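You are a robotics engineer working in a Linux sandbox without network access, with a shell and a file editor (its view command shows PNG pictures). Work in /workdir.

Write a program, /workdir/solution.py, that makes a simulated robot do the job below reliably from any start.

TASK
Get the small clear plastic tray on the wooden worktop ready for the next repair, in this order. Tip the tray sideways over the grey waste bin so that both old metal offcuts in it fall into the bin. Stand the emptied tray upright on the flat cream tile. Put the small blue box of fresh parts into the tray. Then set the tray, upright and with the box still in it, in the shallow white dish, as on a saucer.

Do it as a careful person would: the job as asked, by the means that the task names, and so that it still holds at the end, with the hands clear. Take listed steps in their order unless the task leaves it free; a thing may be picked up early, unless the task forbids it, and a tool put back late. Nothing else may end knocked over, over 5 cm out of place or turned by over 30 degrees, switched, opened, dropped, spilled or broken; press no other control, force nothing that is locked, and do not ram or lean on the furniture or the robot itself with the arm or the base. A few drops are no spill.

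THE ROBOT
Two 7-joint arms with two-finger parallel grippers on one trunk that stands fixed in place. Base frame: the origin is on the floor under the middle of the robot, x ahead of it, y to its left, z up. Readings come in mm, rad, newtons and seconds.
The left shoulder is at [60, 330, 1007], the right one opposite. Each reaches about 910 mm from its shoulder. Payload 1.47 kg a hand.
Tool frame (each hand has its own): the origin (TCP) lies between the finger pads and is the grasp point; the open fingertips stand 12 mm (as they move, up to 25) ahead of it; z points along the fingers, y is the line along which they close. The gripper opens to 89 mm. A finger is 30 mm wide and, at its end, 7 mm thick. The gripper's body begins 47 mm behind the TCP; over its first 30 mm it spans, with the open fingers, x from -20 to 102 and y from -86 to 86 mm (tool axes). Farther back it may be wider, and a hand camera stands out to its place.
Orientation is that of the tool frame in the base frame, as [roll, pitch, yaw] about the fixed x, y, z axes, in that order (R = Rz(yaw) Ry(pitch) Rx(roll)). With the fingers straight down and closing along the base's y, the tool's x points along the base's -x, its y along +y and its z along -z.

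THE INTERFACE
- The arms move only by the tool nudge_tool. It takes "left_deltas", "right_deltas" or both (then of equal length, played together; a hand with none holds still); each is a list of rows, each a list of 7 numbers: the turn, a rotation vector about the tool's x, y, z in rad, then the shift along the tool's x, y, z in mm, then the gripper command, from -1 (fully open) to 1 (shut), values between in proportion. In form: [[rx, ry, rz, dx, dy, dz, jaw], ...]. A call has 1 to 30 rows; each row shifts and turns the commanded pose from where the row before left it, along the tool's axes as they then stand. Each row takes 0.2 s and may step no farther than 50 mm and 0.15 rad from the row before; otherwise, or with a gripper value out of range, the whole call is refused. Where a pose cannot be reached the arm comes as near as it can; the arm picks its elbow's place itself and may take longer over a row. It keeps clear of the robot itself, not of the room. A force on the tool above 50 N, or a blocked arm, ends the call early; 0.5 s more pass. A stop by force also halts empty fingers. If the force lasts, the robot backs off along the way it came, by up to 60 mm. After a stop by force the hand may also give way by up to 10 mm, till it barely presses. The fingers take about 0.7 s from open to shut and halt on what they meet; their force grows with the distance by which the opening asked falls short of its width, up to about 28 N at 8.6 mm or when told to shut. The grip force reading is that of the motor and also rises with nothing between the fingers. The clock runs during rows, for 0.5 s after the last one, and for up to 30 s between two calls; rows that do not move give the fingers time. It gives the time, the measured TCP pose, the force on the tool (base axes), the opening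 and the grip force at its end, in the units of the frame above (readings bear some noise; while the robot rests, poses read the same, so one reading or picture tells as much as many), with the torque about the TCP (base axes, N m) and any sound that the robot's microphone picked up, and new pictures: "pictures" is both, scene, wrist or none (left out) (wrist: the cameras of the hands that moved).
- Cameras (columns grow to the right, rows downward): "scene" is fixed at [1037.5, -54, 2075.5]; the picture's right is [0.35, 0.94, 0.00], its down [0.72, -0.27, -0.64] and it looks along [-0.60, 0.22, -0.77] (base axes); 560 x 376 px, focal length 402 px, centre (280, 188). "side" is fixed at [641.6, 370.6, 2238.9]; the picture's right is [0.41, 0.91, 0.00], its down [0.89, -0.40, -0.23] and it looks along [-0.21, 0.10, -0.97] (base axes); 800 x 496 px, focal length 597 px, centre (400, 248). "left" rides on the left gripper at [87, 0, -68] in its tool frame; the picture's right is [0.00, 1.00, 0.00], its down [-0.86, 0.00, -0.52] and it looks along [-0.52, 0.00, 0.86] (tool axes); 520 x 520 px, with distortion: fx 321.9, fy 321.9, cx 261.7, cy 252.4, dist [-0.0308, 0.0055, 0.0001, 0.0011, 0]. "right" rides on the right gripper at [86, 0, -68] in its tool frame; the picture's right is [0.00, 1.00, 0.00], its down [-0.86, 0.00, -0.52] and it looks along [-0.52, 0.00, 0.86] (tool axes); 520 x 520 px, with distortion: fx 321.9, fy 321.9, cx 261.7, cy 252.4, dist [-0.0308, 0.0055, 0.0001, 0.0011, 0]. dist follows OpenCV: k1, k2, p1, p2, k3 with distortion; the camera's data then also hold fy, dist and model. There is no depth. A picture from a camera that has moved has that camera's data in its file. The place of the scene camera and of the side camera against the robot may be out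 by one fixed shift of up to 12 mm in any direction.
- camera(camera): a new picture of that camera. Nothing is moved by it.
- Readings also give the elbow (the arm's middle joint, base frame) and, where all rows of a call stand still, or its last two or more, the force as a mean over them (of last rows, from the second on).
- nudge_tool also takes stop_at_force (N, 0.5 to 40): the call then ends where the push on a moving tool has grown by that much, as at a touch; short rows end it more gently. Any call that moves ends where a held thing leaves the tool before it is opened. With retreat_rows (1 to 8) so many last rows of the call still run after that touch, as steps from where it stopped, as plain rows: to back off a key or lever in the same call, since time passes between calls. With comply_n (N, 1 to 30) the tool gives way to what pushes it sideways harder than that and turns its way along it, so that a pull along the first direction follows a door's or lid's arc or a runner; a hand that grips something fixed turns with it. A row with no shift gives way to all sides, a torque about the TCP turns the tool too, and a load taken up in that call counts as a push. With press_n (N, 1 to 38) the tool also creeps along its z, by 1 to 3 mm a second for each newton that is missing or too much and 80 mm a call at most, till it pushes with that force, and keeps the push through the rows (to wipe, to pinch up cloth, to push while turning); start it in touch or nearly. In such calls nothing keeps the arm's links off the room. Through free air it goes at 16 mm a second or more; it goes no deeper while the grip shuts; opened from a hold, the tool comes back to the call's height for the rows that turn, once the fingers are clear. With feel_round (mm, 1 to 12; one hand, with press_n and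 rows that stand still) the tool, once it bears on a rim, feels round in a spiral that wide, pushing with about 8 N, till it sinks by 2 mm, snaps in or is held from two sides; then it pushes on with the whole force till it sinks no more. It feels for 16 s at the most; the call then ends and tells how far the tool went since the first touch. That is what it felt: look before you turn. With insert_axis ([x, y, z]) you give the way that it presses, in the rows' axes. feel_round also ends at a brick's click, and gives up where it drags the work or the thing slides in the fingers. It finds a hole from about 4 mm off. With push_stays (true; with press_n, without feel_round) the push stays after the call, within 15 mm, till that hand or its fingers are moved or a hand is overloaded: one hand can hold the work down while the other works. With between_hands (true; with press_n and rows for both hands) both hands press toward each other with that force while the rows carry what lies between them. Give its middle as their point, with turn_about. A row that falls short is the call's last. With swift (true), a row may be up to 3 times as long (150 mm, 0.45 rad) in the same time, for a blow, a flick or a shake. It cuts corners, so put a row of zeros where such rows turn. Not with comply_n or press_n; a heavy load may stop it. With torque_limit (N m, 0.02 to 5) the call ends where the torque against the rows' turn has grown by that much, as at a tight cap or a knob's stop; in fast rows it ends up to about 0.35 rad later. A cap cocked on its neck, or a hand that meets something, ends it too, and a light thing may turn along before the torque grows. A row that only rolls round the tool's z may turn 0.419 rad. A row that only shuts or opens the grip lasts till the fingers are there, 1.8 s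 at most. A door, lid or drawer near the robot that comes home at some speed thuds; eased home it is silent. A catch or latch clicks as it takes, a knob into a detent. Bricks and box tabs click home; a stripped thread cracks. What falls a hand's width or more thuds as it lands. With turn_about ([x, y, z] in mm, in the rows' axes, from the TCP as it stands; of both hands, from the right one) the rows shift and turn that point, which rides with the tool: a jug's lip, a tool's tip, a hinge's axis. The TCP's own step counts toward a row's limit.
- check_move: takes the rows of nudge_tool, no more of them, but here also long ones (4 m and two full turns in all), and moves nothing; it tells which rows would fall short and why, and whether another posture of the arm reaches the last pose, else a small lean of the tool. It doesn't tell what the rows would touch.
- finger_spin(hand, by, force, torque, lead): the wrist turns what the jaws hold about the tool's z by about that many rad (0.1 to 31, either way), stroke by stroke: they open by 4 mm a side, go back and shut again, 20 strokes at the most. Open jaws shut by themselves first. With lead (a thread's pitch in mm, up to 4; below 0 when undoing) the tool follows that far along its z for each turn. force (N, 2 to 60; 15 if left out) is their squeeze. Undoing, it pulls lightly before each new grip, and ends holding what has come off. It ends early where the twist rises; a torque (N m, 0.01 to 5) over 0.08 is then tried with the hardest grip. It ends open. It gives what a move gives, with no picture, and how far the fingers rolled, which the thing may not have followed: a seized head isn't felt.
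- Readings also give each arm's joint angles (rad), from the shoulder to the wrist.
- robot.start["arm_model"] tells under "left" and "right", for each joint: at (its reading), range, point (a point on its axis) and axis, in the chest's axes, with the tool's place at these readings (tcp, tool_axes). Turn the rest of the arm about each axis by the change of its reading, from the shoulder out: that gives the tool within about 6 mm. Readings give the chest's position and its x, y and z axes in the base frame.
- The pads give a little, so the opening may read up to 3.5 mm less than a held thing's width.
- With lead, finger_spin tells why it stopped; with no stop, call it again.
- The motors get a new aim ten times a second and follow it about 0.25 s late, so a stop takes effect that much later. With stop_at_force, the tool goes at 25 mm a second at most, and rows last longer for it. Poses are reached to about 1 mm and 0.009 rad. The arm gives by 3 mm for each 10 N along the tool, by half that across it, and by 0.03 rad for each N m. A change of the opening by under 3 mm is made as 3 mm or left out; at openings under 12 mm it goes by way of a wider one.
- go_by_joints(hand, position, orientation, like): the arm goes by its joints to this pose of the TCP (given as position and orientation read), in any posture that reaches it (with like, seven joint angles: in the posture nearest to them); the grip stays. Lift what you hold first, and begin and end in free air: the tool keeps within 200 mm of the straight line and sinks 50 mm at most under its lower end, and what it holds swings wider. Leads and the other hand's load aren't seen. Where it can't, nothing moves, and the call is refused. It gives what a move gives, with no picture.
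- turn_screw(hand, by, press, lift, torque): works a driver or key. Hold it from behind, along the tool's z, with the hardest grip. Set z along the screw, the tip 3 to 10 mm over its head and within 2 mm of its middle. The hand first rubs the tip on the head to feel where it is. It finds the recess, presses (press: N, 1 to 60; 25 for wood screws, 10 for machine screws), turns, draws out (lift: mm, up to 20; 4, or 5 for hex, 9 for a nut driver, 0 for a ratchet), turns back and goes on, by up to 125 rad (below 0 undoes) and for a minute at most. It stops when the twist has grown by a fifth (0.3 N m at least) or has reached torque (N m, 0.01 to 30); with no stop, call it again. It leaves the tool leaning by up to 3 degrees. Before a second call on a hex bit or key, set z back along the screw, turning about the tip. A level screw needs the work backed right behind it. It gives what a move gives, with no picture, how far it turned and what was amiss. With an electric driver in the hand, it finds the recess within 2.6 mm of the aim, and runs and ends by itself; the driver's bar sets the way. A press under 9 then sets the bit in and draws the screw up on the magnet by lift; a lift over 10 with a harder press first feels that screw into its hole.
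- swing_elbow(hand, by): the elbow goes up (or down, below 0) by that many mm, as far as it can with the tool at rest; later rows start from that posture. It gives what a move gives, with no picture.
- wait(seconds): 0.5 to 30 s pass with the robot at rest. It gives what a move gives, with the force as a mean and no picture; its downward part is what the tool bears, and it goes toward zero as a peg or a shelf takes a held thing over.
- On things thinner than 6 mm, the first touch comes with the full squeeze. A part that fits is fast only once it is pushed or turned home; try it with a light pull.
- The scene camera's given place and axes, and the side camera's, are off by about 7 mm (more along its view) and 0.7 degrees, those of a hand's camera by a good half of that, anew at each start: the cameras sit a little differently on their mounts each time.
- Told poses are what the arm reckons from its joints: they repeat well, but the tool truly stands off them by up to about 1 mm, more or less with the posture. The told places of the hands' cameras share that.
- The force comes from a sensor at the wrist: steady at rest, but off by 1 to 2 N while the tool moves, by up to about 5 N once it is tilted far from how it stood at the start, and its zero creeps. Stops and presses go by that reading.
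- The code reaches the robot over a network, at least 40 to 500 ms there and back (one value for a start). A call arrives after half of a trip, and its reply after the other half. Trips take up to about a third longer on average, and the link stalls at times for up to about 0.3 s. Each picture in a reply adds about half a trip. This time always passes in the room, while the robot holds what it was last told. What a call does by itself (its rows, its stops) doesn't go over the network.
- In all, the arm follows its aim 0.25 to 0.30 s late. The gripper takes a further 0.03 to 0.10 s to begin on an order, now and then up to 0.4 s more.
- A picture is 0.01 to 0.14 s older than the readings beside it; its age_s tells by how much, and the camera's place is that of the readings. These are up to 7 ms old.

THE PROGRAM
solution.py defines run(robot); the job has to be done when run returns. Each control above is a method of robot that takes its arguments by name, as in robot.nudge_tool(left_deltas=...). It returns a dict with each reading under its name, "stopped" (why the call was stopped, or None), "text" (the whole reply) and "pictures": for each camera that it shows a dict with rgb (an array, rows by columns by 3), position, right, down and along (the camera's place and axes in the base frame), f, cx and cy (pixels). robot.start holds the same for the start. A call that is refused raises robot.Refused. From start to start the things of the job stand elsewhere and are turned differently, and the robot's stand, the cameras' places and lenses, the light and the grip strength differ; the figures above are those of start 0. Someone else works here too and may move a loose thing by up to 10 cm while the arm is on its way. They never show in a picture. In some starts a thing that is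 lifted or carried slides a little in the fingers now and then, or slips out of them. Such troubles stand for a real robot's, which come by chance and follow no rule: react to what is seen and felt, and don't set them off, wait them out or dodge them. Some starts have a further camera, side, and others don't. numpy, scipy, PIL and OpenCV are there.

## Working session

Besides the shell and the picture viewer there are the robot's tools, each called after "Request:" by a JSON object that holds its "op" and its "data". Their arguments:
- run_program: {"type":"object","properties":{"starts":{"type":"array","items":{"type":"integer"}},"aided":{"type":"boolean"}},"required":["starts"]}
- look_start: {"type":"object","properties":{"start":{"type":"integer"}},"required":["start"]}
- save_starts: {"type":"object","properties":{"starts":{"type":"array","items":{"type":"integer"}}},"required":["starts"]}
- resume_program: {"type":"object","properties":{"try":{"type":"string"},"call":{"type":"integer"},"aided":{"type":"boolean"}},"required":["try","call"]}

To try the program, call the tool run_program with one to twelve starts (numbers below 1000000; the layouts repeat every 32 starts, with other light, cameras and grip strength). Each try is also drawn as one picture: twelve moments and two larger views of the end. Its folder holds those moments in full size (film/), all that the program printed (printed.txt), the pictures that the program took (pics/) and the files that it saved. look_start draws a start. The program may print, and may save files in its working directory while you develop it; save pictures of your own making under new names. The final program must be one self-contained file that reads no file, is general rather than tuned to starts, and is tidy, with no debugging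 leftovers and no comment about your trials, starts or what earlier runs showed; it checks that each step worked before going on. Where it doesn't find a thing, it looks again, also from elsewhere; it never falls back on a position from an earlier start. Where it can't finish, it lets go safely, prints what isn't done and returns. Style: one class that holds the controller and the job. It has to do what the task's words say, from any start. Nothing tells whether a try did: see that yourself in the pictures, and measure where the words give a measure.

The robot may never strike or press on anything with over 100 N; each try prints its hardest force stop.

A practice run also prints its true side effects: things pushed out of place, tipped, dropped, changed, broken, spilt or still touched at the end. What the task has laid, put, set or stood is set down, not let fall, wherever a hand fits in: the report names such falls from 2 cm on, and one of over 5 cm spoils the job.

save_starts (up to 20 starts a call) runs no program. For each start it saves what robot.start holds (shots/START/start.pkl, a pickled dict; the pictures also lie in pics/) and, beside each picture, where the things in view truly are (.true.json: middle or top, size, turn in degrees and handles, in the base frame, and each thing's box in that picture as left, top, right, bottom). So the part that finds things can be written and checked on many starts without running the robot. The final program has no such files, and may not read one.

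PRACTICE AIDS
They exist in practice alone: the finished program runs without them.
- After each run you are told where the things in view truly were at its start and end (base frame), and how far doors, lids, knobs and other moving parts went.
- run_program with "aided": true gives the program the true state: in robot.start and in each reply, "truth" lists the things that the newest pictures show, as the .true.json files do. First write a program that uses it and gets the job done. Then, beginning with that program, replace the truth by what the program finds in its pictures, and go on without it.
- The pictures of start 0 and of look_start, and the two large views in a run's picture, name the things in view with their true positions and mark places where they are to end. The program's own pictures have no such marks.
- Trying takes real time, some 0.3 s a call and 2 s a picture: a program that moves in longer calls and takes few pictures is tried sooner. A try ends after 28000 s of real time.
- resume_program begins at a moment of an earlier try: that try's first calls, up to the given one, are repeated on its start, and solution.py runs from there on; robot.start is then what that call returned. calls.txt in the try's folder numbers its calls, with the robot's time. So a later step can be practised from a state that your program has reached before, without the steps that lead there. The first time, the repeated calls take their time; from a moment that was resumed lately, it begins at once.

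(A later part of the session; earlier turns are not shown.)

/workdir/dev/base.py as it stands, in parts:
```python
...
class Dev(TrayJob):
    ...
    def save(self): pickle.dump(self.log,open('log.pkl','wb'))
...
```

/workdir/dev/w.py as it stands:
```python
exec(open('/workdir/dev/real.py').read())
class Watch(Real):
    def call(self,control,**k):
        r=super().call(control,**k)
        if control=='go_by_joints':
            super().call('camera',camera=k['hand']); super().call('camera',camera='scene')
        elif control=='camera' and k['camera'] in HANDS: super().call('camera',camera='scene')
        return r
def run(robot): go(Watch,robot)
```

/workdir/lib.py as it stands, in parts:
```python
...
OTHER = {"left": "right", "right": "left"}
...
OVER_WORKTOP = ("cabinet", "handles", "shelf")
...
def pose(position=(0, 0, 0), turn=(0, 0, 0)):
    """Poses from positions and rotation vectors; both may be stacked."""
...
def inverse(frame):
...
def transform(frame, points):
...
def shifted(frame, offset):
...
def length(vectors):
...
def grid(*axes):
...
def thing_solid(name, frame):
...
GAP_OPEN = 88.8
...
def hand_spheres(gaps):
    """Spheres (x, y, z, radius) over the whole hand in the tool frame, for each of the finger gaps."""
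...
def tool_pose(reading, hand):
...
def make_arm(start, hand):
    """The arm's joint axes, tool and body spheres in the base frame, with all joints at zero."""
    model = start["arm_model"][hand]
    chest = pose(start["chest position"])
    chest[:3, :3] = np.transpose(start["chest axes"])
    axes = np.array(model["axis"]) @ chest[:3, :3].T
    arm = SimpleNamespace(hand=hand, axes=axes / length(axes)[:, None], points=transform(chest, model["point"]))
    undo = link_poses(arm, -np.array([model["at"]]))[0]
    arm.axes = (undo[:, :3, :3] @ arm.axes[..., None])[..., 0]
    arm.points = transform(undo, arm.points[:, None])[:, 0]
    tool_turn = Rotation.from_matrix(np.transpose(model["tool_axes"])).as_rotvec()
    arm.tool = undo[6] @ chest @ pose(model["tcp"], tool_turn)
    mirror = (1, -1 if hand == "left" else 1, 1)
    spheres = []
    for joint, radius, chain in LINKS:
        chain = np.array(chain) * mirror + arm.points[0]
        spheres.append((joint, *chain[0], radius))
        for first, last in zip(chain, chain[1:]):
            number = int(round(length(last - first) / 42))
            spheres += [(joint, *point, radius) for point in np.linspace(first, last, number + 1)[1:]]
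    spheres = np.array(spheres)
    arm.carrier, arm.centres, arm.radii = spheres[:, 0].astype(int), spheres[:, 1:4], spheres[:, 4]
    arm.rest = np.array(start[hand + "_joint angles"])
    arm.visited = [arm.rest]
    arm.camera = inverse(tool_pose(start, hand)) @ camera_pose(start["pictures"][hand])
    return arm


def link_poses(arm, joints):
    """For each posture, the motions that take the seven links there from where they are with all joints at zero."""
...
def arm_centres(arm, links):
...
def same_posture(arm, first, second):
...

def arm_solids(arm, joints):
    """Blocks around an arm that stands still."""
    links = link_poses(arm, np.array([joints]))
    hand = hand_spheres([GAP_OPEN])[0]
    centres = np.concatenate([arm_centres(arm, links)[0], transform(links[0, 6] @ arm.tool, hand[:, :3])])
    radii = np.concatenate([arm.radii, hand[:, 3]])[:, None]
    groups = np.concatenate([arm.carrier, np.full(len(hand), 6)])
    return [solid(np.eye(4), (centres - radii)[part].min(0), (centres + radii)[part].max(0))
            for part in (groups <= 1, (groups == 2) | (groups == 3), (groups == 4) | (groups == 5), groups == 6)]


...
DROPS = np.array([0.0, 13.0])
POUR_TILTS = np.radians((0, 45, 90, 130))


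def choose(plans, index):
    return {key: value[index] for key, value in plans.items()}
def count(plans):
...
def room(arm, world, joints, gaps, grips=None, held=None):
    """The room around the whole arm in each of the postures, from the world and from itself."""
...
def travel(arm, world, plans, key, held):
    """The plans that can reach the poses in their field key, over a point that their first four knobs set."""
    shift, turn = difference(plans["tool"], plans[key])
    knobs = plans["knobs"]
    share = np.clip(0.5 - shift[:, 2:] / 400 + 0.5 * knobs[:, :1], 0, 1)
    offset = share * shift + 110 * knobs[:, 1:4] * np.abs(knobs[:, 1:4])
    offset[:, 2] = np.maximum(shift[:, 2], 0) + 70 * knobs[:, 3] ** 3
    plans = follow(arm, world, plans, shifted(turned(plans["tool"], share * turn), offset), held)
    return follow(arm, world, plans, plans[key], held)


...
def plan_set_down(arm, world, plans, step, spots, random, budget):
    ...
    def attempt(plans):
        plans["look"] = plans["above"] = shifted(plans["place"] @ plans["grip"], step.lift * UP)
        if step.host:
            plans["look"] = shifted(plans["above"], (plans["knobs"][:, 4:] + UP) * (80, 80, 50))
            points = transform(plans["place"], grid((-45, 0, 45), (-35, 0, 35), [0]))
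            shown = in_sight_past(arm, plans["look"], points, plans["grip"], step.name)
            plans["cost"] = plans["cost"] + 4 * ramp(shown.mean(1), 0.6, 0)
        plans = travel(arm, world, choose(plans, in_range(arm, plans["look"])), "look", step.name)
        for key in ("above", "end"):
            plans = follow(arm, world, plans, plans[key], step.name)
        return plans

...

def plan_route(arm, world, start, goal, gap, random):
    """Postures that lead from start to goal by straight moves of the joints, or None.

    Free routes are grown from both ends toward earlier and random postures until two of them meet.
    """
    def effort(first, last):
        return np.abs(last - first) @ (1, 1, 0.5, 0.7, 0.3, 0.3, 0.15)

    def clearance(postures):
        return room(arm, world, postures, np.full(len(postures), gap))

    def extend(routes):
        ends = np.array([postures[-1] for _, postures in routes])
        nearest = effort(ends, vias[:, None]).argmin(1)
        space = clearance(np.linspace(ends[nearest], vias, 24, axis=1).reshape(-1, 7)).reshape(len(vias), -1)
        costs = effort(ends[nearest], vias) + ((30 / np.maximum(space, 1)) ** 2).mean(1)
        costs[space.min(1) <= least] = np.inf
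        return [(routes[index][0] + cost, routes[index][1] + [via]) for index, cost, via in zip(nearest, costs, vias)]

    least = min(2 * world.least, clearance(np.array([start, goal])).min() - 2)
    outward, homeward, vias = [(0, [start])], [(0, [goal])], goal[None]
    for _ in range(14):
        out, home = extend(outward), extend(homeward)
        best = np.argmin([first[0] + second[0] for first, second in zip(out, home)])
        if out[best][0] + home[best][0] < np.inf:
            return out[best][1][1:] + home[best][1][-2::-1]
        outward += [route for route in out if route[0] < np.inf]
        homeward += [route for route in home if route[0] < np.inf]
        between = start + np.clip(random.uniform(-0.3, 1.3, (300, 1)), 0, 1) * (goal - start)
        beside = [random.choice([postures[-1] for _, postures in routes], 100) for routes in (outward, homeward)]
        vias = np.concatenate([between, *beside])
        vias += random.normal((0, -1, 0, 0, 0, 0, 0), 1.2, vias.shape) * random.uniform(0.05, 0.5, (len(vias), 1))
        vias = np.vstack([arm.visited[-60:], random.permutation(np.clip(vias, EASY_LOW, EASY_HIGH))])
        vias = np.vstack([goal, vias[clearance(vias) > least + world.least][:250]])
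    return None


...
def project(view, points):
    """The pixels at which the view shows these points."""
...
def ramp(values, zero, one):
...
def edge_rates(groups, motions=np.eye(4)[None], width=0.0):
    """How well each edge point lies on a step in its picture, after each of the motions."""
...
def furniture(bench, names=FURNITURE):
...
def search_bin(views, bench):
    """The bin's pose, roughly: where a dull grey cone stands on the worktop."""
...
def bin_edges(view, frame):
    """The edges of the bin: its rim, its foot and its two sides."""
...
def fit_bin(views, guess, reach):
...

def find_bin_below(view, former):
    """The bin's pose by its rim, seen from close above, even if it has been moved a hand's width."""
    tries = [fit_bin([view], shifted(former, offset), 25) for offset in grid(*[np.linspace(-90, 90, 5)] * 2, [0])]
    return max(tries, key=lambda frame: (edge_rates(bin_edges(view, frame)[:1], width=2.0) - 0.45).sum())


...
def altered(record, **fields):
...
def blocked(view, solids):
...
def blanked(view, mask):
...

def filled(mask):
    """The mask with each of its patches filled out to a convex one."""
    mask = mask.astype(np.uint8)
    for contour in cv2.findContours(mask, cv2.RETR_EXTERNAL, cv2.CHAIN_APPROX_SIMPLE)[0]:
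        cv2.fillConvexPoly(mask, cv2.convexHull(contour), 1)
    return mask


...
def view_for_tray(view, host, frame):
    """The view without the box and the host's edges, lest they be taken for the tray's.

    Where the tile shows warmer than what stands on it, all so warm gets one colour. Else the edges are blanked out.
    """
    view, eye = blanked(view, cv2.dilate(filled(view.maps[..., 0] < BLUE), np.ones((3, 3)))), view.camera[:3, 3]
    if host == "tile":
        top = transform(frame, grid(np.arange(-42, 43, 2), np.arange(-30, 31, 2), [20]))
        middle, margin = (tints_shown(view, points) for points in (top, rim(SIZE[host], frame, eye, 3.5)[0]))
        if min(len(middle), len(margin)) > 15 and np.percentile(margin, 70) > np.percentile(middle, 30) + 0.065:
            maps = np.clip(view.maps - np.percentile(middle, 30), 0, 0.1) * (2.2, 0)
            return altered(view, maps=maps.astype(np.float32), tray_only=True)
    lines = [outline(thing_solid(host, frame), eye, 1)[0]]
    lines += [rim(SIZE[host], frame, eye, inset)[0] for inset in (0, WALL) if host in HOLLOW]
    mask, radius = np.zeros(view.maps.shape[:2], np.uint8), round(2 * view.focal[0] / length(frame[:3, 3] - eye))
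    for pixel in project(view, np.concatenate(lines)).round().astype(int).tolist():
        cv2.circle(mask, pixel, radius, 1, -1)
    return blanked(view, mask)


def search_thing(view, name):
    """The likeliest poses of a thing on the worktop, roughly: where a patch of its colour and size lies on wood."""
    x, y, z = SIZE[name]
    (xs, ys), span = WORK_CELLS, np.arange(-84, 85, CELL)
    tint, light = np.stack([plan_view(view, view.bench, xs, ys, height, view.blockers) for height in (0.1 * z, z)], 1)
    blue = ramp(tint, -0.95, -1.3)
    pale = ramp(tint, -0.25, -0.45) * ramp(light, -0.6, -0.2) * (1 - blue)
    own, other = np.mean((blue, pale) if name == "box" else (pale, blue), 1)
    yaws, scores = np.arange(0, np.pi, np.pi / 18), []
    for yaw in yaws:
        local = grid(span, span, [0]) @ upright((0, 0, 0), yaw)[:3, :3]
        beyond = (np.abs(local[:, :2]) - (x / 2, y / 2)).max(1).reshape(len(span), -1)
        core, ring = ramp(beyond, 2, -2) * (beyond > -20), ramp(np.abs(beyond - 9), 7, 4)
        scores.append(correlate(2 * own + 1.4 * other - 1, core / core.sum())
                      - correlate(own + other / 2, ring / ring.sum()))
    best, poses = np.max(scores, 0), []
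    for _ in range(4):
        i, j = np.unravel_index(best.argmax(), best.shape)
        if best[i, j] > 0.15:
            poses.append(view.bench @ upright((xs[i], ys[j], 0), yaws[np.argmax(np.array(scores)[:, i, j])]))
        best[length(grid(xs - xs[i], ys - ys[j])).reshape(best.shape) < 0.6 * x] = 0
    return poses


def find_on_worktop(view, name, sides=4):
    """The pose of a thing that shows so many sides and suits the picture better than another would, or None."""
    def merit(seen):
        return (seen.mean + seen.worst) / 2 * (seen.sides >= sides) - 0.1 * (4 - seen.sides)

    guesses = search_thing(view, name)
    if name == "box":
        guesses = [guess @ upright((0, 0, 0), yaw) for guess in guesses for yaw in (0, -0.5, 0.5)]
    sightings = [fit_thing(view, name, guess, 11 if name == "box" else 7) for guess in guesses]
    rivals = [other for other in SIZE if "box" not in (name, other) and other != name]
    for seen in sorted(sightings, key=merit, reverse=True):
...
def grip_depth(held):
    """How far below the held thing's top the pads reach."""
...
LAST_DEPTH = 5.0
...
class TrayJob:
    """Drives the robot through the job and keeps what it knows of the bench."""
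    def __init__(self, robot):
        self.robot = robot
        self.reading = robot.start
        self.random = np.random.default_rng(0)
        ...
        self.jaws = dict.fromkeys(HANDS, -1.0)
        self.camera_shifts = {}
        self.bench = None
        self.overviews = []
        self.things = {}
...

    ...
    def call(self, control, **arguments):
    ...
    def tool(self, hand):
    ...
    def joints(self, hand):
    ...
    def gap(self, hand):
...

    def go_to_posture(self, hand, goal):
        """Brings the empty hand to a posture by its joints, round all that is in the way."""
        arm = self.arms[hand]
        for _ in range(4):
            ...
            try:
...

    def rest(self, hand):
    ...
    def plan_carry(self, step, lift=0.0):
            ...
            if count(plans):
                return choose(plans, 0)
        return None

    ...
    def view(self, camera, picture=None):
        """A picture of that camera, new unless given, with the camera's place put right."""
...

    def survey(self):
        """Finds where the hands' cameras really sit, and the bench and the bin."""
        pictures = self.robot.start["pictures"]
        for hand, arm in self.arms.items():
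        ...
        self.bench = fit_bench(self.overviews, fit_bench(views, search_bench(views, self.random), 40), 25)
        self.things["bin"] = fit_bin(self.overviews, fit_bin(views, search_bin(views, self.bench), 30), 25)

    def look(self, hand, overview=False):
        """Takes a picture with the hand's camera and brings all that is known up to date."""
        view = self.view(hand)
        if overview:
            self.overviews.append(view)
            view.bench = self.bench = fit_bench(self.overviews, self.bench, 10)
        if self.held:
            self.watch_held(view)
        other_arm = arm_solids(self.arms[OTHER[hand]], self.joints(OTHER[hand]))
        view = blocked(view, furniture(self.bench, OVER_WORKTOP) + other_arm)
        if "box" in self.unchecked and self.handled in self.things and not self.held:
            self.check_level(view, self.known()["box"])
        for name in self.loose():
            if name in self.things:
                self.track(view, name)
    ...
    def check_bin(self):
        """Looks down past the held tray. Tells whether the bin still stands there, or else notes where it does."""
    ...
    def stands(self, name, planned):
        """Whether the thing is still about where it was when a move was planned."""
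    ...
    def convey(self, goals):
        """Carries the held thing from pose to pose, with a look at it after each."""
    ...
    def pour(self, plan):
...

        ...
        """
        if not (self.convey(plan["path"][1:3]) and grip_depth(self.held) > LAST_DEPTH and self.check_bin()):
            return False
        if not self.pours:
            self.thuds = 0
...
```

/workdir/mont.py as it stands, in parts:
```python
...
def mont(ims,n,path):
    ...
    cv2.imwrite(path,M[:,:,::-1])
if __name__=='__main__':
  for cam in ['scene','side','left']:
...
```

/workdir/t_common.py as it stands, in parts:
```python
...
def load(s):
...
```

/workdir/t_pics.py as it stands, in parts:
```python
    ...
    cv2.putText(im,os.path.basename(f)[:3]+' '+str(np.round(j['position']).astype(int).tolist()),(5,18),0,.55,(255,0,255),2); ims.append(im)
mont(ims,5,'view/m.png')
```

```bash
cd /workdir; nproc; cat > t_wdata.py <<'E'
from t_common import *
import glob
def blank_arms(j,view,grow=14):
    mask=np.zeros(view.maps.shape[:2],np.uint8)
    for hand,arm in j.arms.items():
        links=link_poses(arm,j.joints(hand)[None]); h=hand_spheres([j.gap(hand)])[0]
        centres=np.concatenate([arm_centres(arm,links)[0],transform(links[0,6]@arm.tool,h[:,:3])]); radii=np.concatenate([arm.radii,h[:,3]])
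        sizes=(radii+grow)*view.focal[0]/length(centres-view.camera[:3,3])
        for pixel,size in zip(project(view,centres).round().astype(int).tolist(),sizes): cv2.circle(mask,pixel,round(size),1,-1)
    return blanked(view,mask)
out=[]
for d in sorted(glob.glob('runs/039_*')):
    log=pickle.load(open(d+'/log.pkl','rb'))
    class R: start=log[0][2]; Refused=RuntimeError
    j=TrayJob(R()); j.survey(); b0=j.things['bin']
    true=[t for t in log[0][2]['truth'] if t['name']=='waste bin'][0]['centre']
    s0=blank_arms(j,j.view('scene',R.start['pictures']['scene'])); shift=(b0-fit_bin([s0],fit_bin([s0],b0,40),15))[:3,3]
    print(d,'bin err',(b0[:2,3]-true[:2]).round(1),'scene shift',shift.round(1))
    for i,e in enumerate(log):
        if 'left_position' in e[2]: j.reading=e[2]
        if e[0]=='camera' and e[1]['camera']=='scene':
            hand=log[i-1][1]['camera']; n=e[3]; j.held=SimpleNamespace(**n['held']) if n['held'] else None; j.bench=n['bench']
            w=j.view(hand,log[i-1][2]['pictures'][hand]); s=j.view('scene',e[2]['pictures']['scene']); s.camera=shifted(s.camera,shift)
            held=[thing_solid(j.held.name,j.tool(hand)@inverse(j.held.grip))] if j.held else []
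            w=blocked(w,furniture(j.bench,OVER_WORKTOP)+arm_solids(j.arms[OTHER[hand]],j.joints(OTHER[hand]))+held)
            s=blocked(blank_arms(j,s),furniture(j.bench,OVER_WORKTOP)+held)
            for v in (w,s): v.maps=v.maps.astype(np.float16)
            out.append(dict(run=d[-8:],i=i,w=w,s=s,bin=b0,tool=j.tool(hand),held=bool(held)))
pickle.dump(out,open('watch.pkl','wb')); print(len(out))
E
python t_wdata.py
cat > t_wshow.py <<'E'
from t_common import *
from mont import mont
def show(items,frames=None):
    ims=[]
    for k,e in enumerate(items):
        for v in (e['s'],e['w']):
            v=altered(v,maps=v.maps.astype(np.float32))
            im=np.nan_to_num(np.clip(np.exp(v.maps[...,1])*90,0,255),nan=0); im=np.dstack([im*np.exp(np.nan_to_num(v.maps[...,0]+.6)/2),im,im*np.exp(-np.nan_to_num(v.maps[...,0]+.6)/2)]).clip(0,255).astype(np.uint8)
            for f,c in [(e['bin'],(0,255,0))]+([(frames[k],(255,0,0))] if frames else []):
                for g in bin_edges(v,f):
                    for p in project(v,g.points).round().astype(int).tolist(): cv2.circle(im,p,1,c,-1)
            im=cv2.resize(im,(int(im.shape[1]*280/im.shape[0]),280)); cv2.putText(im,f"{e['run']} {e['i']}",(3,14),0,.5,(255,0,255),1); ims.append(im)
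        ims[-2:]=[np.hstack(ims[-2:])]
    mont(ims,2,'view/m.png')
if __name__=='__main__':
    D=pickle.load(open('watch.pkl','rb')); show(D[3::43][:10])
E
python t_wshow.py
```

```text
2
runs/039_start0 bin err [-0.9 -1.1] scene shift [ 0.9 13.1  0. ]
runs/039_start11 bin err [-3.1  1.1] scene shift [ 10.2 -24.3   0. ]
runs/039_start18 bin err [-0.8 -1.7] scene shift [18.8 -2.6  0. ]
runs/039_start24 bin err [-3.1  4.5] scene shift [ 3.3 -9.4  0. ]
runs/039_start4 bin err [-1.9 -2.1] scene shift [18.9 -8.4  0. ]
runs/039_start41 bin err [0.7 2.4] scene shift [ -0.1 -11.9   0. ]
runs/039_start53 bin err [-2.4  0. ] scene shift [-15.2  12.8   0. ]
runs/039_start66 bin err [-5.  -1.8] scene shift [ 9.6 -3.9  0. ]
runs/039_start77 bin err [-1.   0.2] scene shift [-7.1  0.5  0. ]
runs/039_start94 bin err [0.6 0.1] scene shift [-12.5   7.    0. ]
493
```

View /workdir/view/m.png

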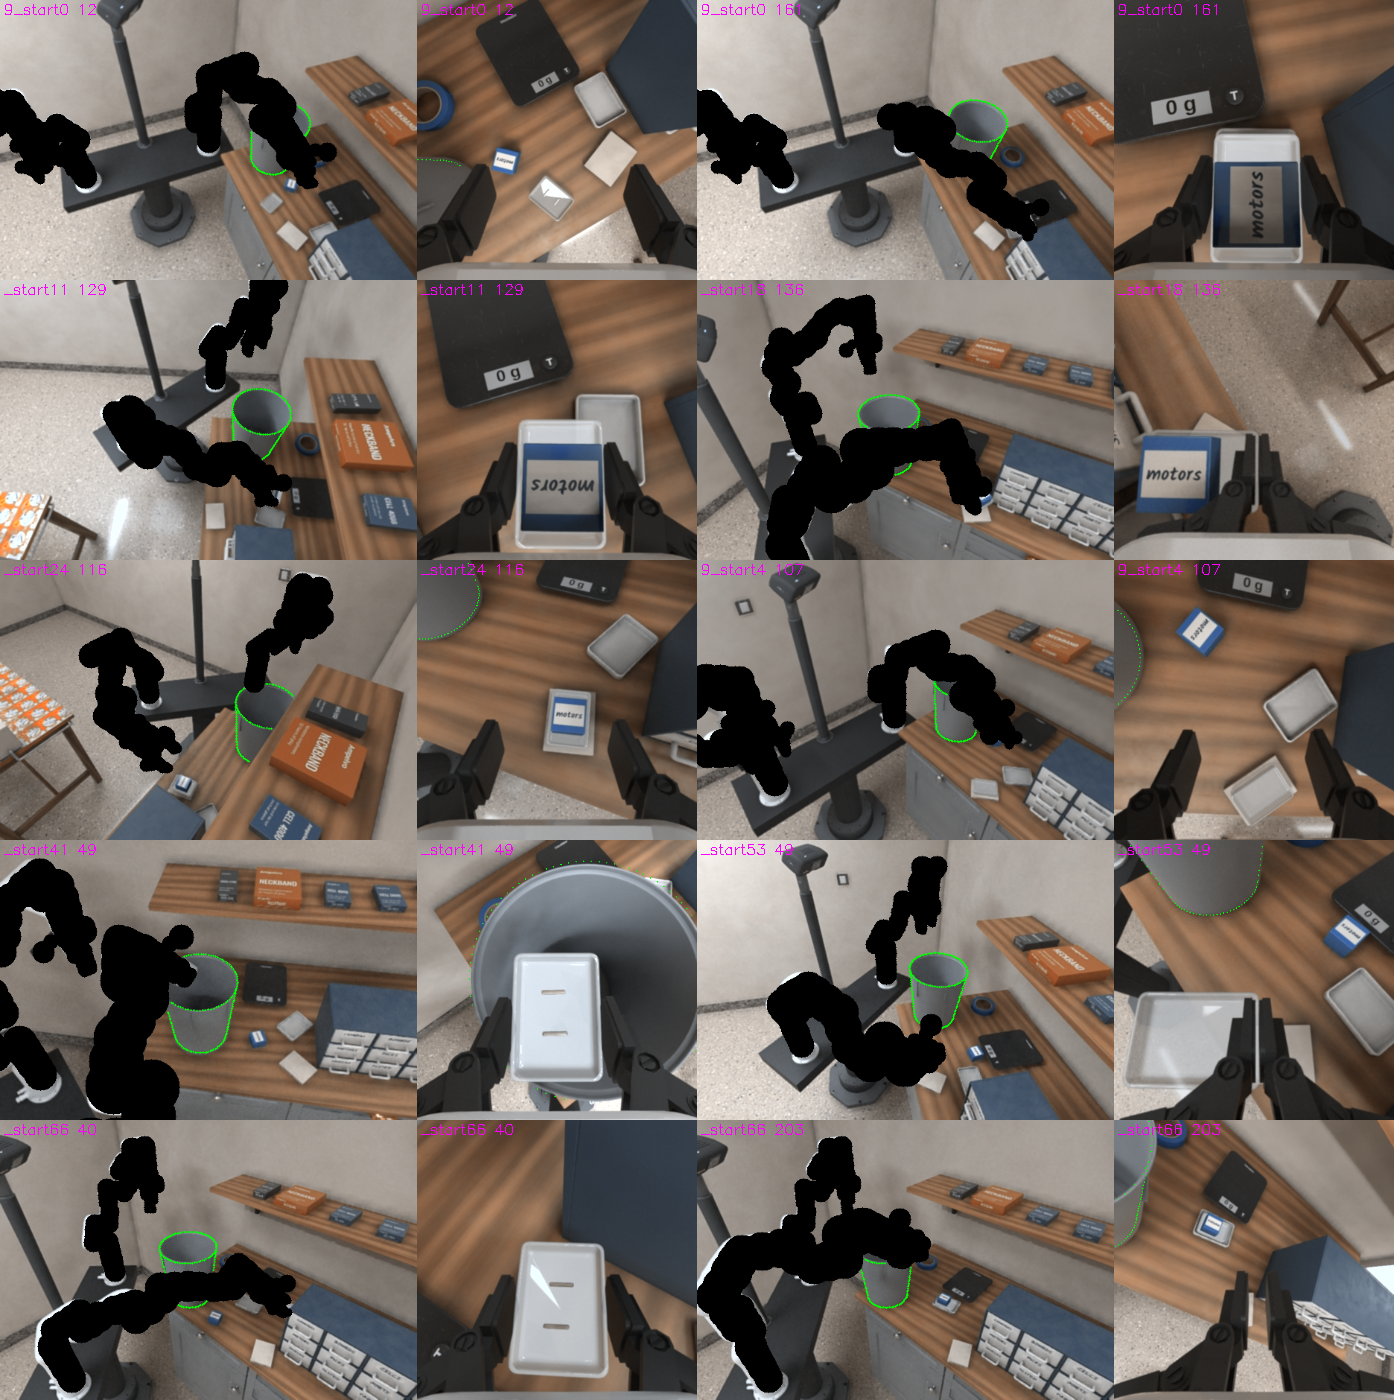

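```bash
cd /workdir && cat > t_watch.py <<'E'
from t_common import *
D=pickle.load(open('watch.pkl','rb'))
def merit(views,frame):
    return (edge_rates(sum((bin_edges(view,frame) for view in views),[]),width=2.0)-0.4).sum()
def find(views,former):
    motions=pose(grid(*[np.arange(-108,109,6)]*2,[0]))
    scores=edge_rates(bin_edges(views[0],former),motions,5.0).sum(1)
    found=fit_bin(views,motions[scores.argmax()]@former,15); stay=fit_bin(views,former,10)
    return found,merit(views,found),merit(views,stay)
rng=np.random.default_rng(0); res=[]
for k,e in enumerate(D):
    s,w=(altered(v,maps=v.maps.astype(np.float32)) for v in (e['s'],e['w']))
    a=rng.uniform(0,7); off=rng.uniform(40,100)*np.array([np.cos(a),np.sin(a),0]); row=[]
    for views in ([s],[s,w]):
        for o in (0*off,off):
            t=time.process_time(); f,m,m0=find(views,shifted(e['bin'],o)); row.append((length((f-e['bin'])[:3,3]),m,m0,time.process_time()-t))
    res.append(row)
res=np.array(res); np.save('watch_res.npy',res)
for j,n in enumerate(('scene still','scene moved','both still','both moved')):
    r=res[:,j]; print(n,'err pct',np.percentile(r[:,0],(50,90,99,100)).round(1),'bad',(r[:,0]>12).sum(),'gain pct',np.percentile(r[:,1]-r[:,2],(0,1,5,50,95,99,100)).round(1),'merit',np.percentile(r[:,1],(0,1,5,50)).round(0),'t',r[:,3].mean().round(3))
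    for k in np.flatnonzero(r[:,0]>12)[:12]: print('   ',k,D[k]['run'],D[k]['i'],r[k].round(1))
E
python t_watch.py
```

```text
scene still err pct [1.9 6.3 8.9 9.2] bad 0 gain pct [-1.  -0.6 -0.3  0.   0.4  1.2  2.5] merit [ 4. 13. 18. 37.] t 0.045
scene moved err pct [  2.1   6.4   9.2 115.9] bad 3 gain pct [ -2.1  26.   36.2  62.9  91.4  95.6 102.8] merit [-19.  11.  18.  37.] t 0.045
    139 _start18 164 [ 53.9 -18.7 -16.5   0. ]
    140 _start18 167 [115.9  -8.6 -18.3   0. ]
    242 9_start4 196 [ 81.4   4.8 -19.8   0. ]
both still err pct [ 2.9  6.7  8.9 13. ] bad 1 gain pct [-4.  -2.1 -0.5 -0.   0.5  1.5  2.6] merit [ 9. 15. 19. 39.] t 0.085
    289 _start41 153 [13.  41.7 42.   0.1]
both moved err pct [  3.1   6.9   9.4 118.2] bad 4 gain pct [ -2.1  26.   39.3  69.7 107.3 121.4 133.3] merit [-19.  10.  19.  39.] t 0.085
    139 _start18 164 [ 53.9 -18.7 -16.5   0.1]
    140 _start18 167 [ 1.182e+02 -1.160e+01 -1.830e+01  1.000e-01]
    242 9_start4 196 [ 81.4   4.8 -19.8   0.1]
    289 _start41 153 [ 13.   41.7 -56.7   0.1]
```

```bash
cd /workdir && cat > t_high.py <<'E'
from t_common import *
import glob
H={'box':[],'laden':[]}
for d in sorted(sum((glob.glob(f'runs/{p}_*') for p in sys.argv[1:]),[])):
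    log=pickle.load(open(d+'/log.pkl','rb')); cur={'box':[],'laden':[]}
    for e in log[1:]:
        h=e[3]['held']
        if h and e[0]=='nudge_tool' and (h['name']=='box' or h['load'] is not None):
            z=(tool_pose(e[2],h['hand'])@inverse(h['grip']))[2,3]-895; cur['box' if h['name']=='box' else 'laden'].append(int(z))
    print(d[5:],cur['box'][:6],cur['laden'][:6])
    for k in H: H[k].append(max(cur[k],default=0))
for k in H: print(k,np.percentile(H[k],(10,50,90,100)))
E
python t_high.py 039 027; grep -h "go_by" runs/0{14,15,16,17,18,21,27,39}*/dev.txt | cut -c1-200 | head
```

```text
027_start69 [63, 92, 88, 58, 57, 57] [75, 93, 90, 46, 23, 16]
027_start70 [62, 64, 74, 57, 58, 35] [75, 91, 98, 46, 45, 24]
027_start71 [62, 69, 67, 58, 57, 57] [75, 112, 64, 45, 24, 13]
027_start72 [61, 49, 119, 57, 58, 35] [75, 68, 48, 45, 45, 24]
027_start73 [63, 69, 67, 58, 36, 16] [75, 145, 77, 45, 24, 16]
027_start74 [62, 70, 68, 57, 58, 57] [74, 89, 90, 46, 45, 24]
027_start75 [62, 60, 59, 57, 58, 36] [75, 90, 102, 45, 24, 18]
027_start76 [62, 57, 64, 58, 35, 14] [75, 96, 95, 47, 45, 46]
027_start77 [62, 67, 66, 58, 57, 57] [75, 74, 53, 46, 24, 17]
027_start78 [60, 79, 77, 58, 35, 14] [75, 72, 76, 46, 45, 46]
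027_start79 [63, 46, 42, 42, 19, 0] [65, 75, 76, 52, 46, 22]
027_start80 [63, 130, 107, 58, 57, 36] [75, 89, 90, 45, 46, 24]
039_start0 [63, 78, 66, 57, 36, 15] [74, 74, 64, 46, 23, 16]
039_start11 [63, 133, 63, 57, 58, 58] [75, 83, 86, 46, 24, 17]
039_start18 [63, 72, 71, 58, 57, 57] [75, 91, 90, 44, 47, 46]
039_start24 [63, 72, 71, 57, 58, 36] [74, 74, 47, 46, 46, 24]
039_start4 [62, 66, 67, 58, 57, 58] [75, 84, 54, 45, 45, 23]
039_start41 [62, 66, 65, 58, 57, 35] [75, 116, 63, 45, 46, 24]
039_start53 [62, 89, 75, 57, 57, 58] [75, 66, 46, 46, 45, 45]
039_start66 [62, 52, 58, 58, 57, 58] [75, 79, 50, 45, 24, 2]
039_start77 [60, 96, 82, 58, 57, 58] [74, 107, 106, 46, 46, 46]
039_start94 [63, 69, 58, 57, 36, 15] [74, 69, 69, 46, 24, 14]
box [ 63.1  71.  116.7 133. ]
laden [ 74.1  88.  111.5 145. ]
```

```bash
cd /workdir && cat ed.py | head -20; python - <<'E'
def sub(f,a,b):
    s=open(f).read(); assert s.count(a)==1,(f,a,s.count(a)); open(f,'w').write(s.replace(a,b))
sub('src/20_arm.py','''def arm_solids(arm, joints):
    """Blocks around an arm that stands still."""
    links = link_poses(arm, np.array([joints]))
    hand = hand_spheres([GAP_OPEN])[0]
    centres = np.concatenate([arm_centres(arm, links)[0], transform(links[0, 6] @ arm.tool, hand[:, :3])])
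    radii = np.concatenate([arm.radii, hand[:, 3]])[:, None]
    groups = np.concatenate([arm.carrier, np.full(len(hand), 6)])
''','''def arm_spheres(arm, joints):
    """Centres and radii of the spheres over an arm and its open hand."""
    links, hand = link_poses(arm, np.array([joints])), hand_spheres([GAP_OPEN])[0]
    centres = np.concatenate([arm_centres(arm, links)[0], transform(links[0, 6] @ arm.tool, hand[:, :3])])
    return centres, np.concatenate([arm.radii, hand[:, 3]])[:, None]


def arm_solids(arm, joints):
    """Blocks around an arm that stands still."""
    centres, radii = arm_spheres(arm, joints)
    groups = np.concatenate([arm.carrier, np.full(len(centres) - len(arm.carrier), 6)])
''')
sub('src/20_arm.py','''POUR_TILTS = np.radians((0, 45, 90, 130))
''','''POUR_TILTS = np.radians((0, 45, 90, 130))
# The cost of each mm by which a thing is carried higher than it has to be, and so could fall farther.
HEIGHT_COST = 0.025
''')
sub('src/20_arm.py','''    offset[:, 2] = np.maximum(shift[:, 2], 0) + 70 * knobs[:, 3] ** 3
''','''    rise = 70 * knobs[:, 3] ** 3
    offset[:, 2] = np.maximum(shift[:, 2], 0) + rise
    plans = {**plans, "cost": plans["cost"] + HEIGHT_COST * np.maximum(rise, 0)}
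''')
sub('src/20_arm.py','''            plans["cost"] = plans["cost"] + 4 * ramp(shown.mean(1), 0.6, 0)
''','''            rise = plans["look"][:, 2, 3] - np.maximum(plans["tool"], plans["above"])[:, 2, 3]
            plans["cost"] = plans["cost"] + 4 * ramp(shown.mean(1), 0.6, 0) + HEIGHT_COST * np.maximum(rise, 0)
''')
sub('src/20_arm.py','''    least = min(2 * world.least, clearance(np.array([start, goal])).min() - 2)
''','''    at_start, at_goal = clearance(np.array([start, goal]))
    if at_goal < 0:
        return None
    least = min(2 * world.least, at_start - 2, at_goal - 2)
''')
sub('src/20_arm.py','''            return out[best][1][1:] + home[best][1][-2::-1]
''','''            return in_stages(out[best][1] + home[best][1][-2::-1])
''')
sub('src/20_arm.py','''def plan_route(arm, world, start, goal, gap, random):
    """Postures that lead from start to goal by straight moves of the joints, or None.
''','''def in_stages(route):
    """Postures along the route, near enough to each other for the arm to keep to it."""
    stages = []
    for first, last in zip(route, route[1:]):
        parts = int(np.ceil(np.abs((last - first) * (1, 1, 1, 1, 0.7, 0.7, 0.5)).max() / 0.5))
        stages += list(np.linspace(first, last, parts + 1)[1:])
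    return stages


def plan_route(arm, world, start, goal, gap, random):
    """Postures that lead from start to goal by straight moves of the joints; none if there is no way.
''')
s=open('src/20_arm.py').read()
s=s.replace('''    if at_goal < 0:
        return None
''','''    if at_goal < 0:
        return []
''').replace('''> least + world.least][:250]])
    return None''','''> least + world.least][:250]])
    return []''')
open('src/20_arm.py','w').write(s)

sub('src/30_see.py','''def find_bin_below(view, former):
    """The bin's pose by its rim''','''def find_moved_bin(view, former):
    """The bin's pose, seen from afar, if it clearly stands up to a hand's width from the former one; else None."""
    def merit(frame):
        return (edge_rates(bin_edges(view, frame), width=2.0) - 0.4).sum()

    motions = pose(grid(*[np.arange(-108, 109, 6)] * 2, [0]))
    best = edge_rates(bin_edges(view, former), motions, 5.0).sum(1).argmax()
    found, unmoved = fit_bin([view], motions[best] @ former, 15), fit_bin([view], former, 6)
    return found if merit(found) > max(merit(unmoved) + 15, 10) else None


def find_bin_below(view, former):
    """The bin's pose by its rim''')
sub('src/32_find.py','''def filled(mask):''','''def without_spheres(view, centres, radii):
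    mask = np.zeros(view.maps.shape[:2], np.uint8)
    sizes = np.ravel(radii) * view.focal[0] / length(centres - view.camera[:3, 3])
    for pixel, size in zip(project(view, centres).round().astype(int).tolist(), sizes):
        cv2.circle(mask, pixel, round(size), 1, -1)
    return blanked(view, mask)


def filled(mask):''')
sub('src/32_find.py','''    mask, radius = np.zeros(view.maps.shape[:2], np.uint8), round(2 * view.focal[0] / length(frame[:3, 3] - eye))
    for pixel in project(view, np.concatenate(lines)).round().astype(int).tolist():
        cv2.circle(mask, pixel, radius, 1, -1)
    return blanked(view, mask)
''','''    return without_spheres(view, np.concatenate(lines), 2)
''')
sub('src/50_job.py','''        for _ in range(4):
            if same_posture(arm, self.joints(hand), goal):
                return True
            start = self.joints(hand)
            route = plan_route(arm, self.world(hand, self.things), start, goal, self.gap(hand), self.random)
            try:
                for first, last in zip([start, *route], route) if route else ():
                    parts = int(np.ceil(np.abs((last - first) * (1, 1, 1, 1, 0.7, 0.7, 0.5)).max() / 0.5))
                    for posture in np.linspace(first, last, parts + 1)[1:]:
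                        tool = link_poses(arm, posture[None])[0, 6] @ arm.tool
                        angles = Rotation.from_matrix(tool[:3, :3]).as_euler("xyz")
                        self.call("go_by_joints", hand=hand, position=tool[:3, 3].tolist(),
                                  orientation=angles.tolist(), like=posture.tolist())
                        arm.visited.append(posture)
            except self.robot.Refused:
                continue
        return same_posture(arm, self.joints(hand), goal)
''','''        for _ in range(5):
            if same_posture(arm, self.joints(hand), goal):
                return True
            world = self.world(hand, self.things)
            for posture in plan_route(arm, world, self.joints(hand), goal, self.gap(hand), self.random):
                if self.watch_bin() or not self.swing(hand, posture):
                    break
        return same_posture(arm, self.joints(hand), goal)
''')
sub('src/50_job.py','''    def go_to_posture(self, hand, goal):
        """Brings the empty hand to a posture by its joints, round all that is in the way."""
''','''    def swing(self, hand, posture):
        """Goes to a nearby posture by the joints. Tells whether the arm went there unhindered."""
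        arm = self.arms[hand]
        tool = link_poses(arm, posture[None])[0, 6] @ arm.tool
        angles = Rotation.from_matrix(tool[:3, :3]).as_euler("xyz")
        try:
            reply = self.call("go_by_joints", hand=hand, position=tool[:3, 3].tolist(), orientation=angles.tolist(),
                              like=posture.tolist())
        except self.robot.Refused:
            return False
        arm.visited.append(posture)
        return not reply["stopped"]

    def go_to_posture(self, hand, goal):
        """Brings the empty hand to a posture, round all that is in the way, with an eye on the bin."""
''')
sub('src/50_job.py','''        self.camera_shifts = {}
''','''        self.camera_shifts = {"scene": np.zeros(3)}
''')
sub('src/50_job.py','''                return choose(plans, 0)
        return None''','''                return {**choose(plans, 0), "bin": self.things["bin"]}
        return None''')
sub('src/55_look.py','''    def survey(self):
        """Finds where the hands' cameras really sit, and the bench and the bin."""
''','''    def scene(self, picture=None):
        """The same for the scene camera, with the arms blanked out."""
        view = blocked(self.view("scene", picture), furniture(self.bench, OVER_WORKTOP))
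        view.camera = shifted(view.camera, self.camera_shifts["scene"])
        for hand, arm in self.arms.items():
            centres, radii = arm_spheres(arm, self.joints(hand))
            view = without_spheres(view, centres, radii + 14)
        return view

    def survey(self):
        """Finds where the cameras really sit, and the bench and the bin."""
''')
sub('src/55_look.py','''        self.things["bin"] = fit_bin(self.overviews, fit_bin(views, search_bin(views, self.bench), 30), 25)

    def look(self, hand, overview=False):
        """Takes a picture with the hand's camera and brings all that is known up to date."""
''','''        self.things["bin"] = fit_bin(self.overviews, fit_bin(views, search_bin(views, self.bench), 30), 25)
        afar = [self.scene(pictures["scene"])]
        seeming = fit_bin(afar, fit_bin(afar, self.things["bin"], 40), 15)
        self.camera_shifts["scene"] = (self.things["bin"] - seeming)[:3, 3]

    def watch_bin(self):
        """Tells whether the scene camera shows that the bin has been moved, and then notes where it stands."""
        found = find_moved_bin(self.scene(), self.things["bin"])
        if found is not None:
            self.things["bin"] = found
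        return found is not None

    def look(self, hand, overview=False):
        """Takes pictures of the scene and with the hand's camera, and brings all that is known up to date."""
        self.watch_bin()
''')
sub('src/60_run.py','''        if not (self.convey(plan["path"][1:3]) and grip_depth(self.held) > LAST_DEPTH and self.check_bin()):
            return False
''','''        if not (self.convey(plan["path"][1:3]) and grip_depth(self.held) > LAST_DEPTH):
            return False
        if not (self.stands("bin", plan["bin"]) and self.check_bin()):
            return False
''')
E
sh build.sh; awk 'length>120' lib.py; python -m pyflakes lib.py 2>&1 | head
cat > t_scene0.py <<'E'
from t_common import *
import glob
seen=set(); rows=[]
for f in sorted(glob.glob('runs/0*/log.pkl'))[::-1]+glob.glob('shots/*/start.pkl'):
    n=f.split('start')[1].split('/')[0] if f.startswith('runs') else f.split('/')[1]
    if n in seen: continue
    try:
        st=pickle.load(open(f,'rb')); st=st[0][2] if f.startswith('runs') else st
        if 'arm_model' not in st or st['time_s']>0: continue
    except Exception as e: continue
    seen.add(n)
    class R: start=st; Refused=RuntimeError
    j=TrayJob(R()); j.survey(); v=j.scene(st['pictures']['scene']); r=edge_rates(bin_edges(v,j.things['bin']),width=2.0)
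    sp=[room(a,j.world(h,j.things),a.rest[None],np.array([GAP_OPEN]))[0] for h,a in j.arms.items()]
    miss=0
    for a in np.arange(8)*np.pi/4:
        for d in (20,60,100):
            g=find_moved_bin(v,shifted(j.things['bin'],d*np.array([np.cos(a),np.sin(a),0]))); miss+= g is None or length((g-j.things['bin'])[:3,3])>8
    rows.append((int(n),r.size,(r-.4).sum(),length(j.camera_shifts['scene']),min(sp),miss,find_moved_bin(v,j.things['bin']) is not None))
rows=np.array(rows); np.set_printoptions(suppress=True,precision=1); print(len(rows)); print(np.percentile(rows,(0,5,50,95,100),axis=0)); print(rows[np.argsort(rows[:,2])[:6]]); print(rows[rows[:,5]>0])
E
timeout 560 python t_scene0.py
```

```text
def sub(path,old,new,cnt=1):
    s=open(path).read(); assert old in s,(path,old); open(path,'w').write(s.replace(old,new) if cnt==0 else s.replace(old,new,cnt))
def between(path,a,b,new):
    s=open(path).read(); i=s.index(a); j=s.index(b,i) if b else len(s); open(path,'w').write(s[:i]+new+s[j:])
python3.13: No module named pyflakes
81
[[  0.   62.    1.8   1.3  77.    0.    0. ]
 [  4.  105.   29.9   4.   80.9   1.    0. ]
 [ 41.  177.   47.4  15.4  94.1   3.    0. ]
 [ 78.  180.   61.6  28.   94.6   6.    0. ]
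 [104.  181.   67.8  37.3  94.7  24.    0. ]]
[[ 78.   62.    1.8  21.3  94.1  24.    0. ]
 [ 18.  105.   28.4  19.   87.1   3.    0. ]
 [  2.   94.   28.9  10.6  94.5  20.    0. ]
 [ 13.  127.   29.    7.1  93.9   4.    0. ]
 [  6.  180.   29.9  18.5  94.5   5.    0. ]
 [ 64.  132.   30.2  17.   85.8   6.    0. ]]
[[ 94.  121.   36.2  14.3  94.5   1.    0. ]
 [ 77.  167.   46.    7.1  94.2   7.    0. ]
 [ 66.  180.   36.5  10.4  93.8   4.    0. ]
 [ 53.  179.   47.4  19.9  94.2   3.    0. ]
 [ 41.  160.   42.9  11.9  94.2   3.    0. ]
 [  4.  170.   40.6  20.7  93.    5.    0. ]
 [ 24.   92.   34.2  10.1  94.    2.    0. ]
 [ 18.  105.   28.4  19.   87.1   3.    0. ]
 [ 11.  177.   60.2  26.3  94.    5.    0. ]
 [  0.  162.   48.7  13.2  78.    4.    0. ]
 [104.  176.   50.9  12.1  94.5   4.    0. ]
 [ 73.  177.   62.1  19.   93.8   2.    0. ]
 [ 69.  179.   59.    9.4  94.4   2.    0. ]
 [ 80.  180.   59.6  28.   94.1   2.    0. ]
 [ 79.  179.   50.5  35.1  94.    2.    0. ]
 [ 78.   62.    1.8  21.3  94.1  24.    0. ]
 [ 75.  178.   49.2  17.6  94.5   5.    0. ]
 [ 74.  178.   54.   20.2  93.8   2.    0. ]
 [ 72.  178.   40.5  11.9  94.1   6.    0. ]
 [ 71.  177.   47.7   6.8  94.5   4.    0. ]
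 [ 70.  177.   52.9  30.7  94.5   2.    0. ]
 [ 67.  179.   40.7   9.4  94.2   4.    0. ]
 [ 59.  166.   52.8   8.8  94.2   2.    0. ]
 [ 58.  177.   64.9  13.6  94.5   2.    0. ]
 [ 48.  180.   36.6  25.9  94.    4.    0. ]
 [ 61.  170.   45.4  16.8  94.4   2.    0. ]
 [ 57.  150.   49.3  37.3  93.9   3.    0. ]
 [ 60.  176.   54.3   8.   94.4   2.    0. ]
 [ 68.  168.   64.8  24.   92.7   2.    0. ]
 [ 65.  175.   67.8  15.4  94.2   3.    0. ]
 [ 64.  132.   30.2  17.   85.8   6.    0. ]
 [ 62.  178.   55.4  18.2  94.6   3.    0. ]
 [ 51.  177.   58.2   7.6  85.9   3.    0. ]
 [ 56.  176.   61.4  14.2  94.    2.    0. ]
 [ 55.  178.   54.4  14.4  94.1   3.    0. ]
 [ 54.  179.   38.4  18.4  94.    5.    0. ]
 [ 52.  169.   60.1   7.   94.1   2.    0. ]
 [ 50.  180.   52.   10.5  87.9   4.    0. ]
 [ 49.  171.   45.1  22.7  94.5   3.    0. ]
 [ 47.  164.   57.7   7.8  77.    3.    0. ]
 [ 46.  176.   60.1  19.5  94.    2.    0. ]
 [ 32.  162.   37.5  15.8  78.3   5.    0. ]
 [ 45.  174.   54.6  11.5  94.3   2.    0. ]
 [ 43.  179.   43.9  27.3  94.2   4.    0. ]
 [ 42.  178.   42.4   2.4  94.    2.    0. ]
 [ 40.  162.   32.7  14.7  94.6   3.    0. ]
 [ 39.  178.   48.7   7.6  93.3   3.    0. ]
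 [ 38.  179.   45.9  24.8  94.1   5.    0. ]
 [ 36.  130.   39.7  19.3  92.8   4.    0. ]
 [ 35.  170.   47.3  22.8  94.5   4.    0. ]
 [ 33.  178.   54.6  30.4  80.6   2.    0. ]
 [  7.  168.   54.1  19.4  94.5   5.    0. ]
 [ 44.  149.   36.   17.5  94.1   3.    0. ]
 [ 34.   96.   33.2   4.8  94.5   1.    0. ]
 [ 30.  178.   41.7  11.3  94.5   5.    0. ]
 [ 15.  181.   31.8  22.   94.1   4.    0. ]
 [ 14.  177.   52.3   3.9  94.1   2.    0. ]
 [  6.  180.   29.9  18.5  94.5   5.    0. ]
 [ 27.  166.   56.3  15.4  93.9   2.    0. ]
 [ 21.  177.   41.7  13.2  94.1   4.    0. ]
 [  2.   94.   28.9  10.6  94.5  20.    0. ]
 [ 12.  179.   51.9   4.   94.    2.    0. ]
 [  1.  179.   53.5  26.   94.4   2.    0. ]
 [ 29.  136.   41.7  23.8  81.2   1.    0. ]
 [ 28.  181.   39.5   8.2  94.2   3.    0. ]
 [ 26.  175.   51.1  23.5  94.2   1.    0. ]
 [ 23.  175.   51.7   1.3  93.8   3.    0. ]
 [ 22.  178.   54.1  15.7  94.1   4.    0. ]
 [ 20.  179.   37.5   3.1  94.6   4.    0. ]
 [ 19.  179.   43.6   9.3  94.2   4.    0. ]
 [ 17.  159.   40.8  25.5  94.2   4.    0. ]
 [ 16.  163.   60.3  20.8  94.1   2.    0. ]
 [  9.  177.   57.    4.4  94.6   2.    0. ]
 [  5.  179.   36.7  13.2  94.7   5.    0. ]
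 [ 13.  127.   29.    7.1  93.9   4.    0. ]
 [ 10.  179.   43.8  20.5  94.    4.    0. ]
 [  8.  178.   37.7  15.7  80.9   5.    0. ]
 [  3.  180.   30.7  18.9  94.5   4.    0. ]
 [ 25.  177.   55.2  10.4  94.    3.    0. ]]
```

```bash
cd /workdir && cat > t_scene1.py <<'E'
from t_common import *
from mont import mont
import glob
def start(n):
    fs=sorted(glob.glob(f'runs/0*_start{n}/log.pkl'))
    return pickle.load(open(f'shots/{n}/start.pkl','rb')) if n<40 and n!=31 else pickle.load(open(fs[-1],'rb'))[0][2]
ims=[]
for n in map(int,sys.argv[1:]):
    st=start(n)
    class R: start=st; Refused=RuntimeError
    j=TrayJob(R()); j.survey(); v=j.scene(st['pictures']['scene']); im=st['pictures']['scene']['rgb'].copy(); im[np.isnan(v.maps[...,0])]//=2
    for g in bin_edges(v,j.things['bin']):
        for p in project(v,g.points).round().astype(int).tolist(): im[p[1],p[0]]=(0,255,0)
    ims.append(im); out=[]
    for d in (20,35,60,100):
        e=[]
        for a in np.arange(8)*np.pi/4:
            g=find_moved_bin(v,shifted(j.things['bin'],d*np.array([np.cos(a),np.sin(a),0]))); e.append('-' if g is None else int(length((g-j.things['bin'])[:3,3])))
        out.append(' '.join(map(str,e)))
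    print(n,j.camera_shifts['scene'].round(),' | '.join(out))
mont(ims,2,'view/m.png')
E
python t_scene1.py 78 2 77 64
```

```text
78 [-16. -14.   0.] - - - - - - - - | - - - - - - - - | - - - - - - - - | - - - - - - - -
2 [-6. -9.  0.] - - - 8 8 - - 0 | 7 8 0 8 0 8 8 1 | 8 8 8 8 0 8 8 1 | 8 8 8 8 8 0 8 8
77 [-7.  1.  0.] - 0 - - - - - - | 0 0 0 0 0 0 0 0 | 0 0 0 0 0 0 0 0 | 0 0 0 0 0 0 0 0
64 [  9. -15.   0.] 0 - - - 0 - - - | 0 0 0 0 0 0 0 0 | 0 0 0 0 0 0 0 0 | 0 0 0 0 0 0 0 0
```

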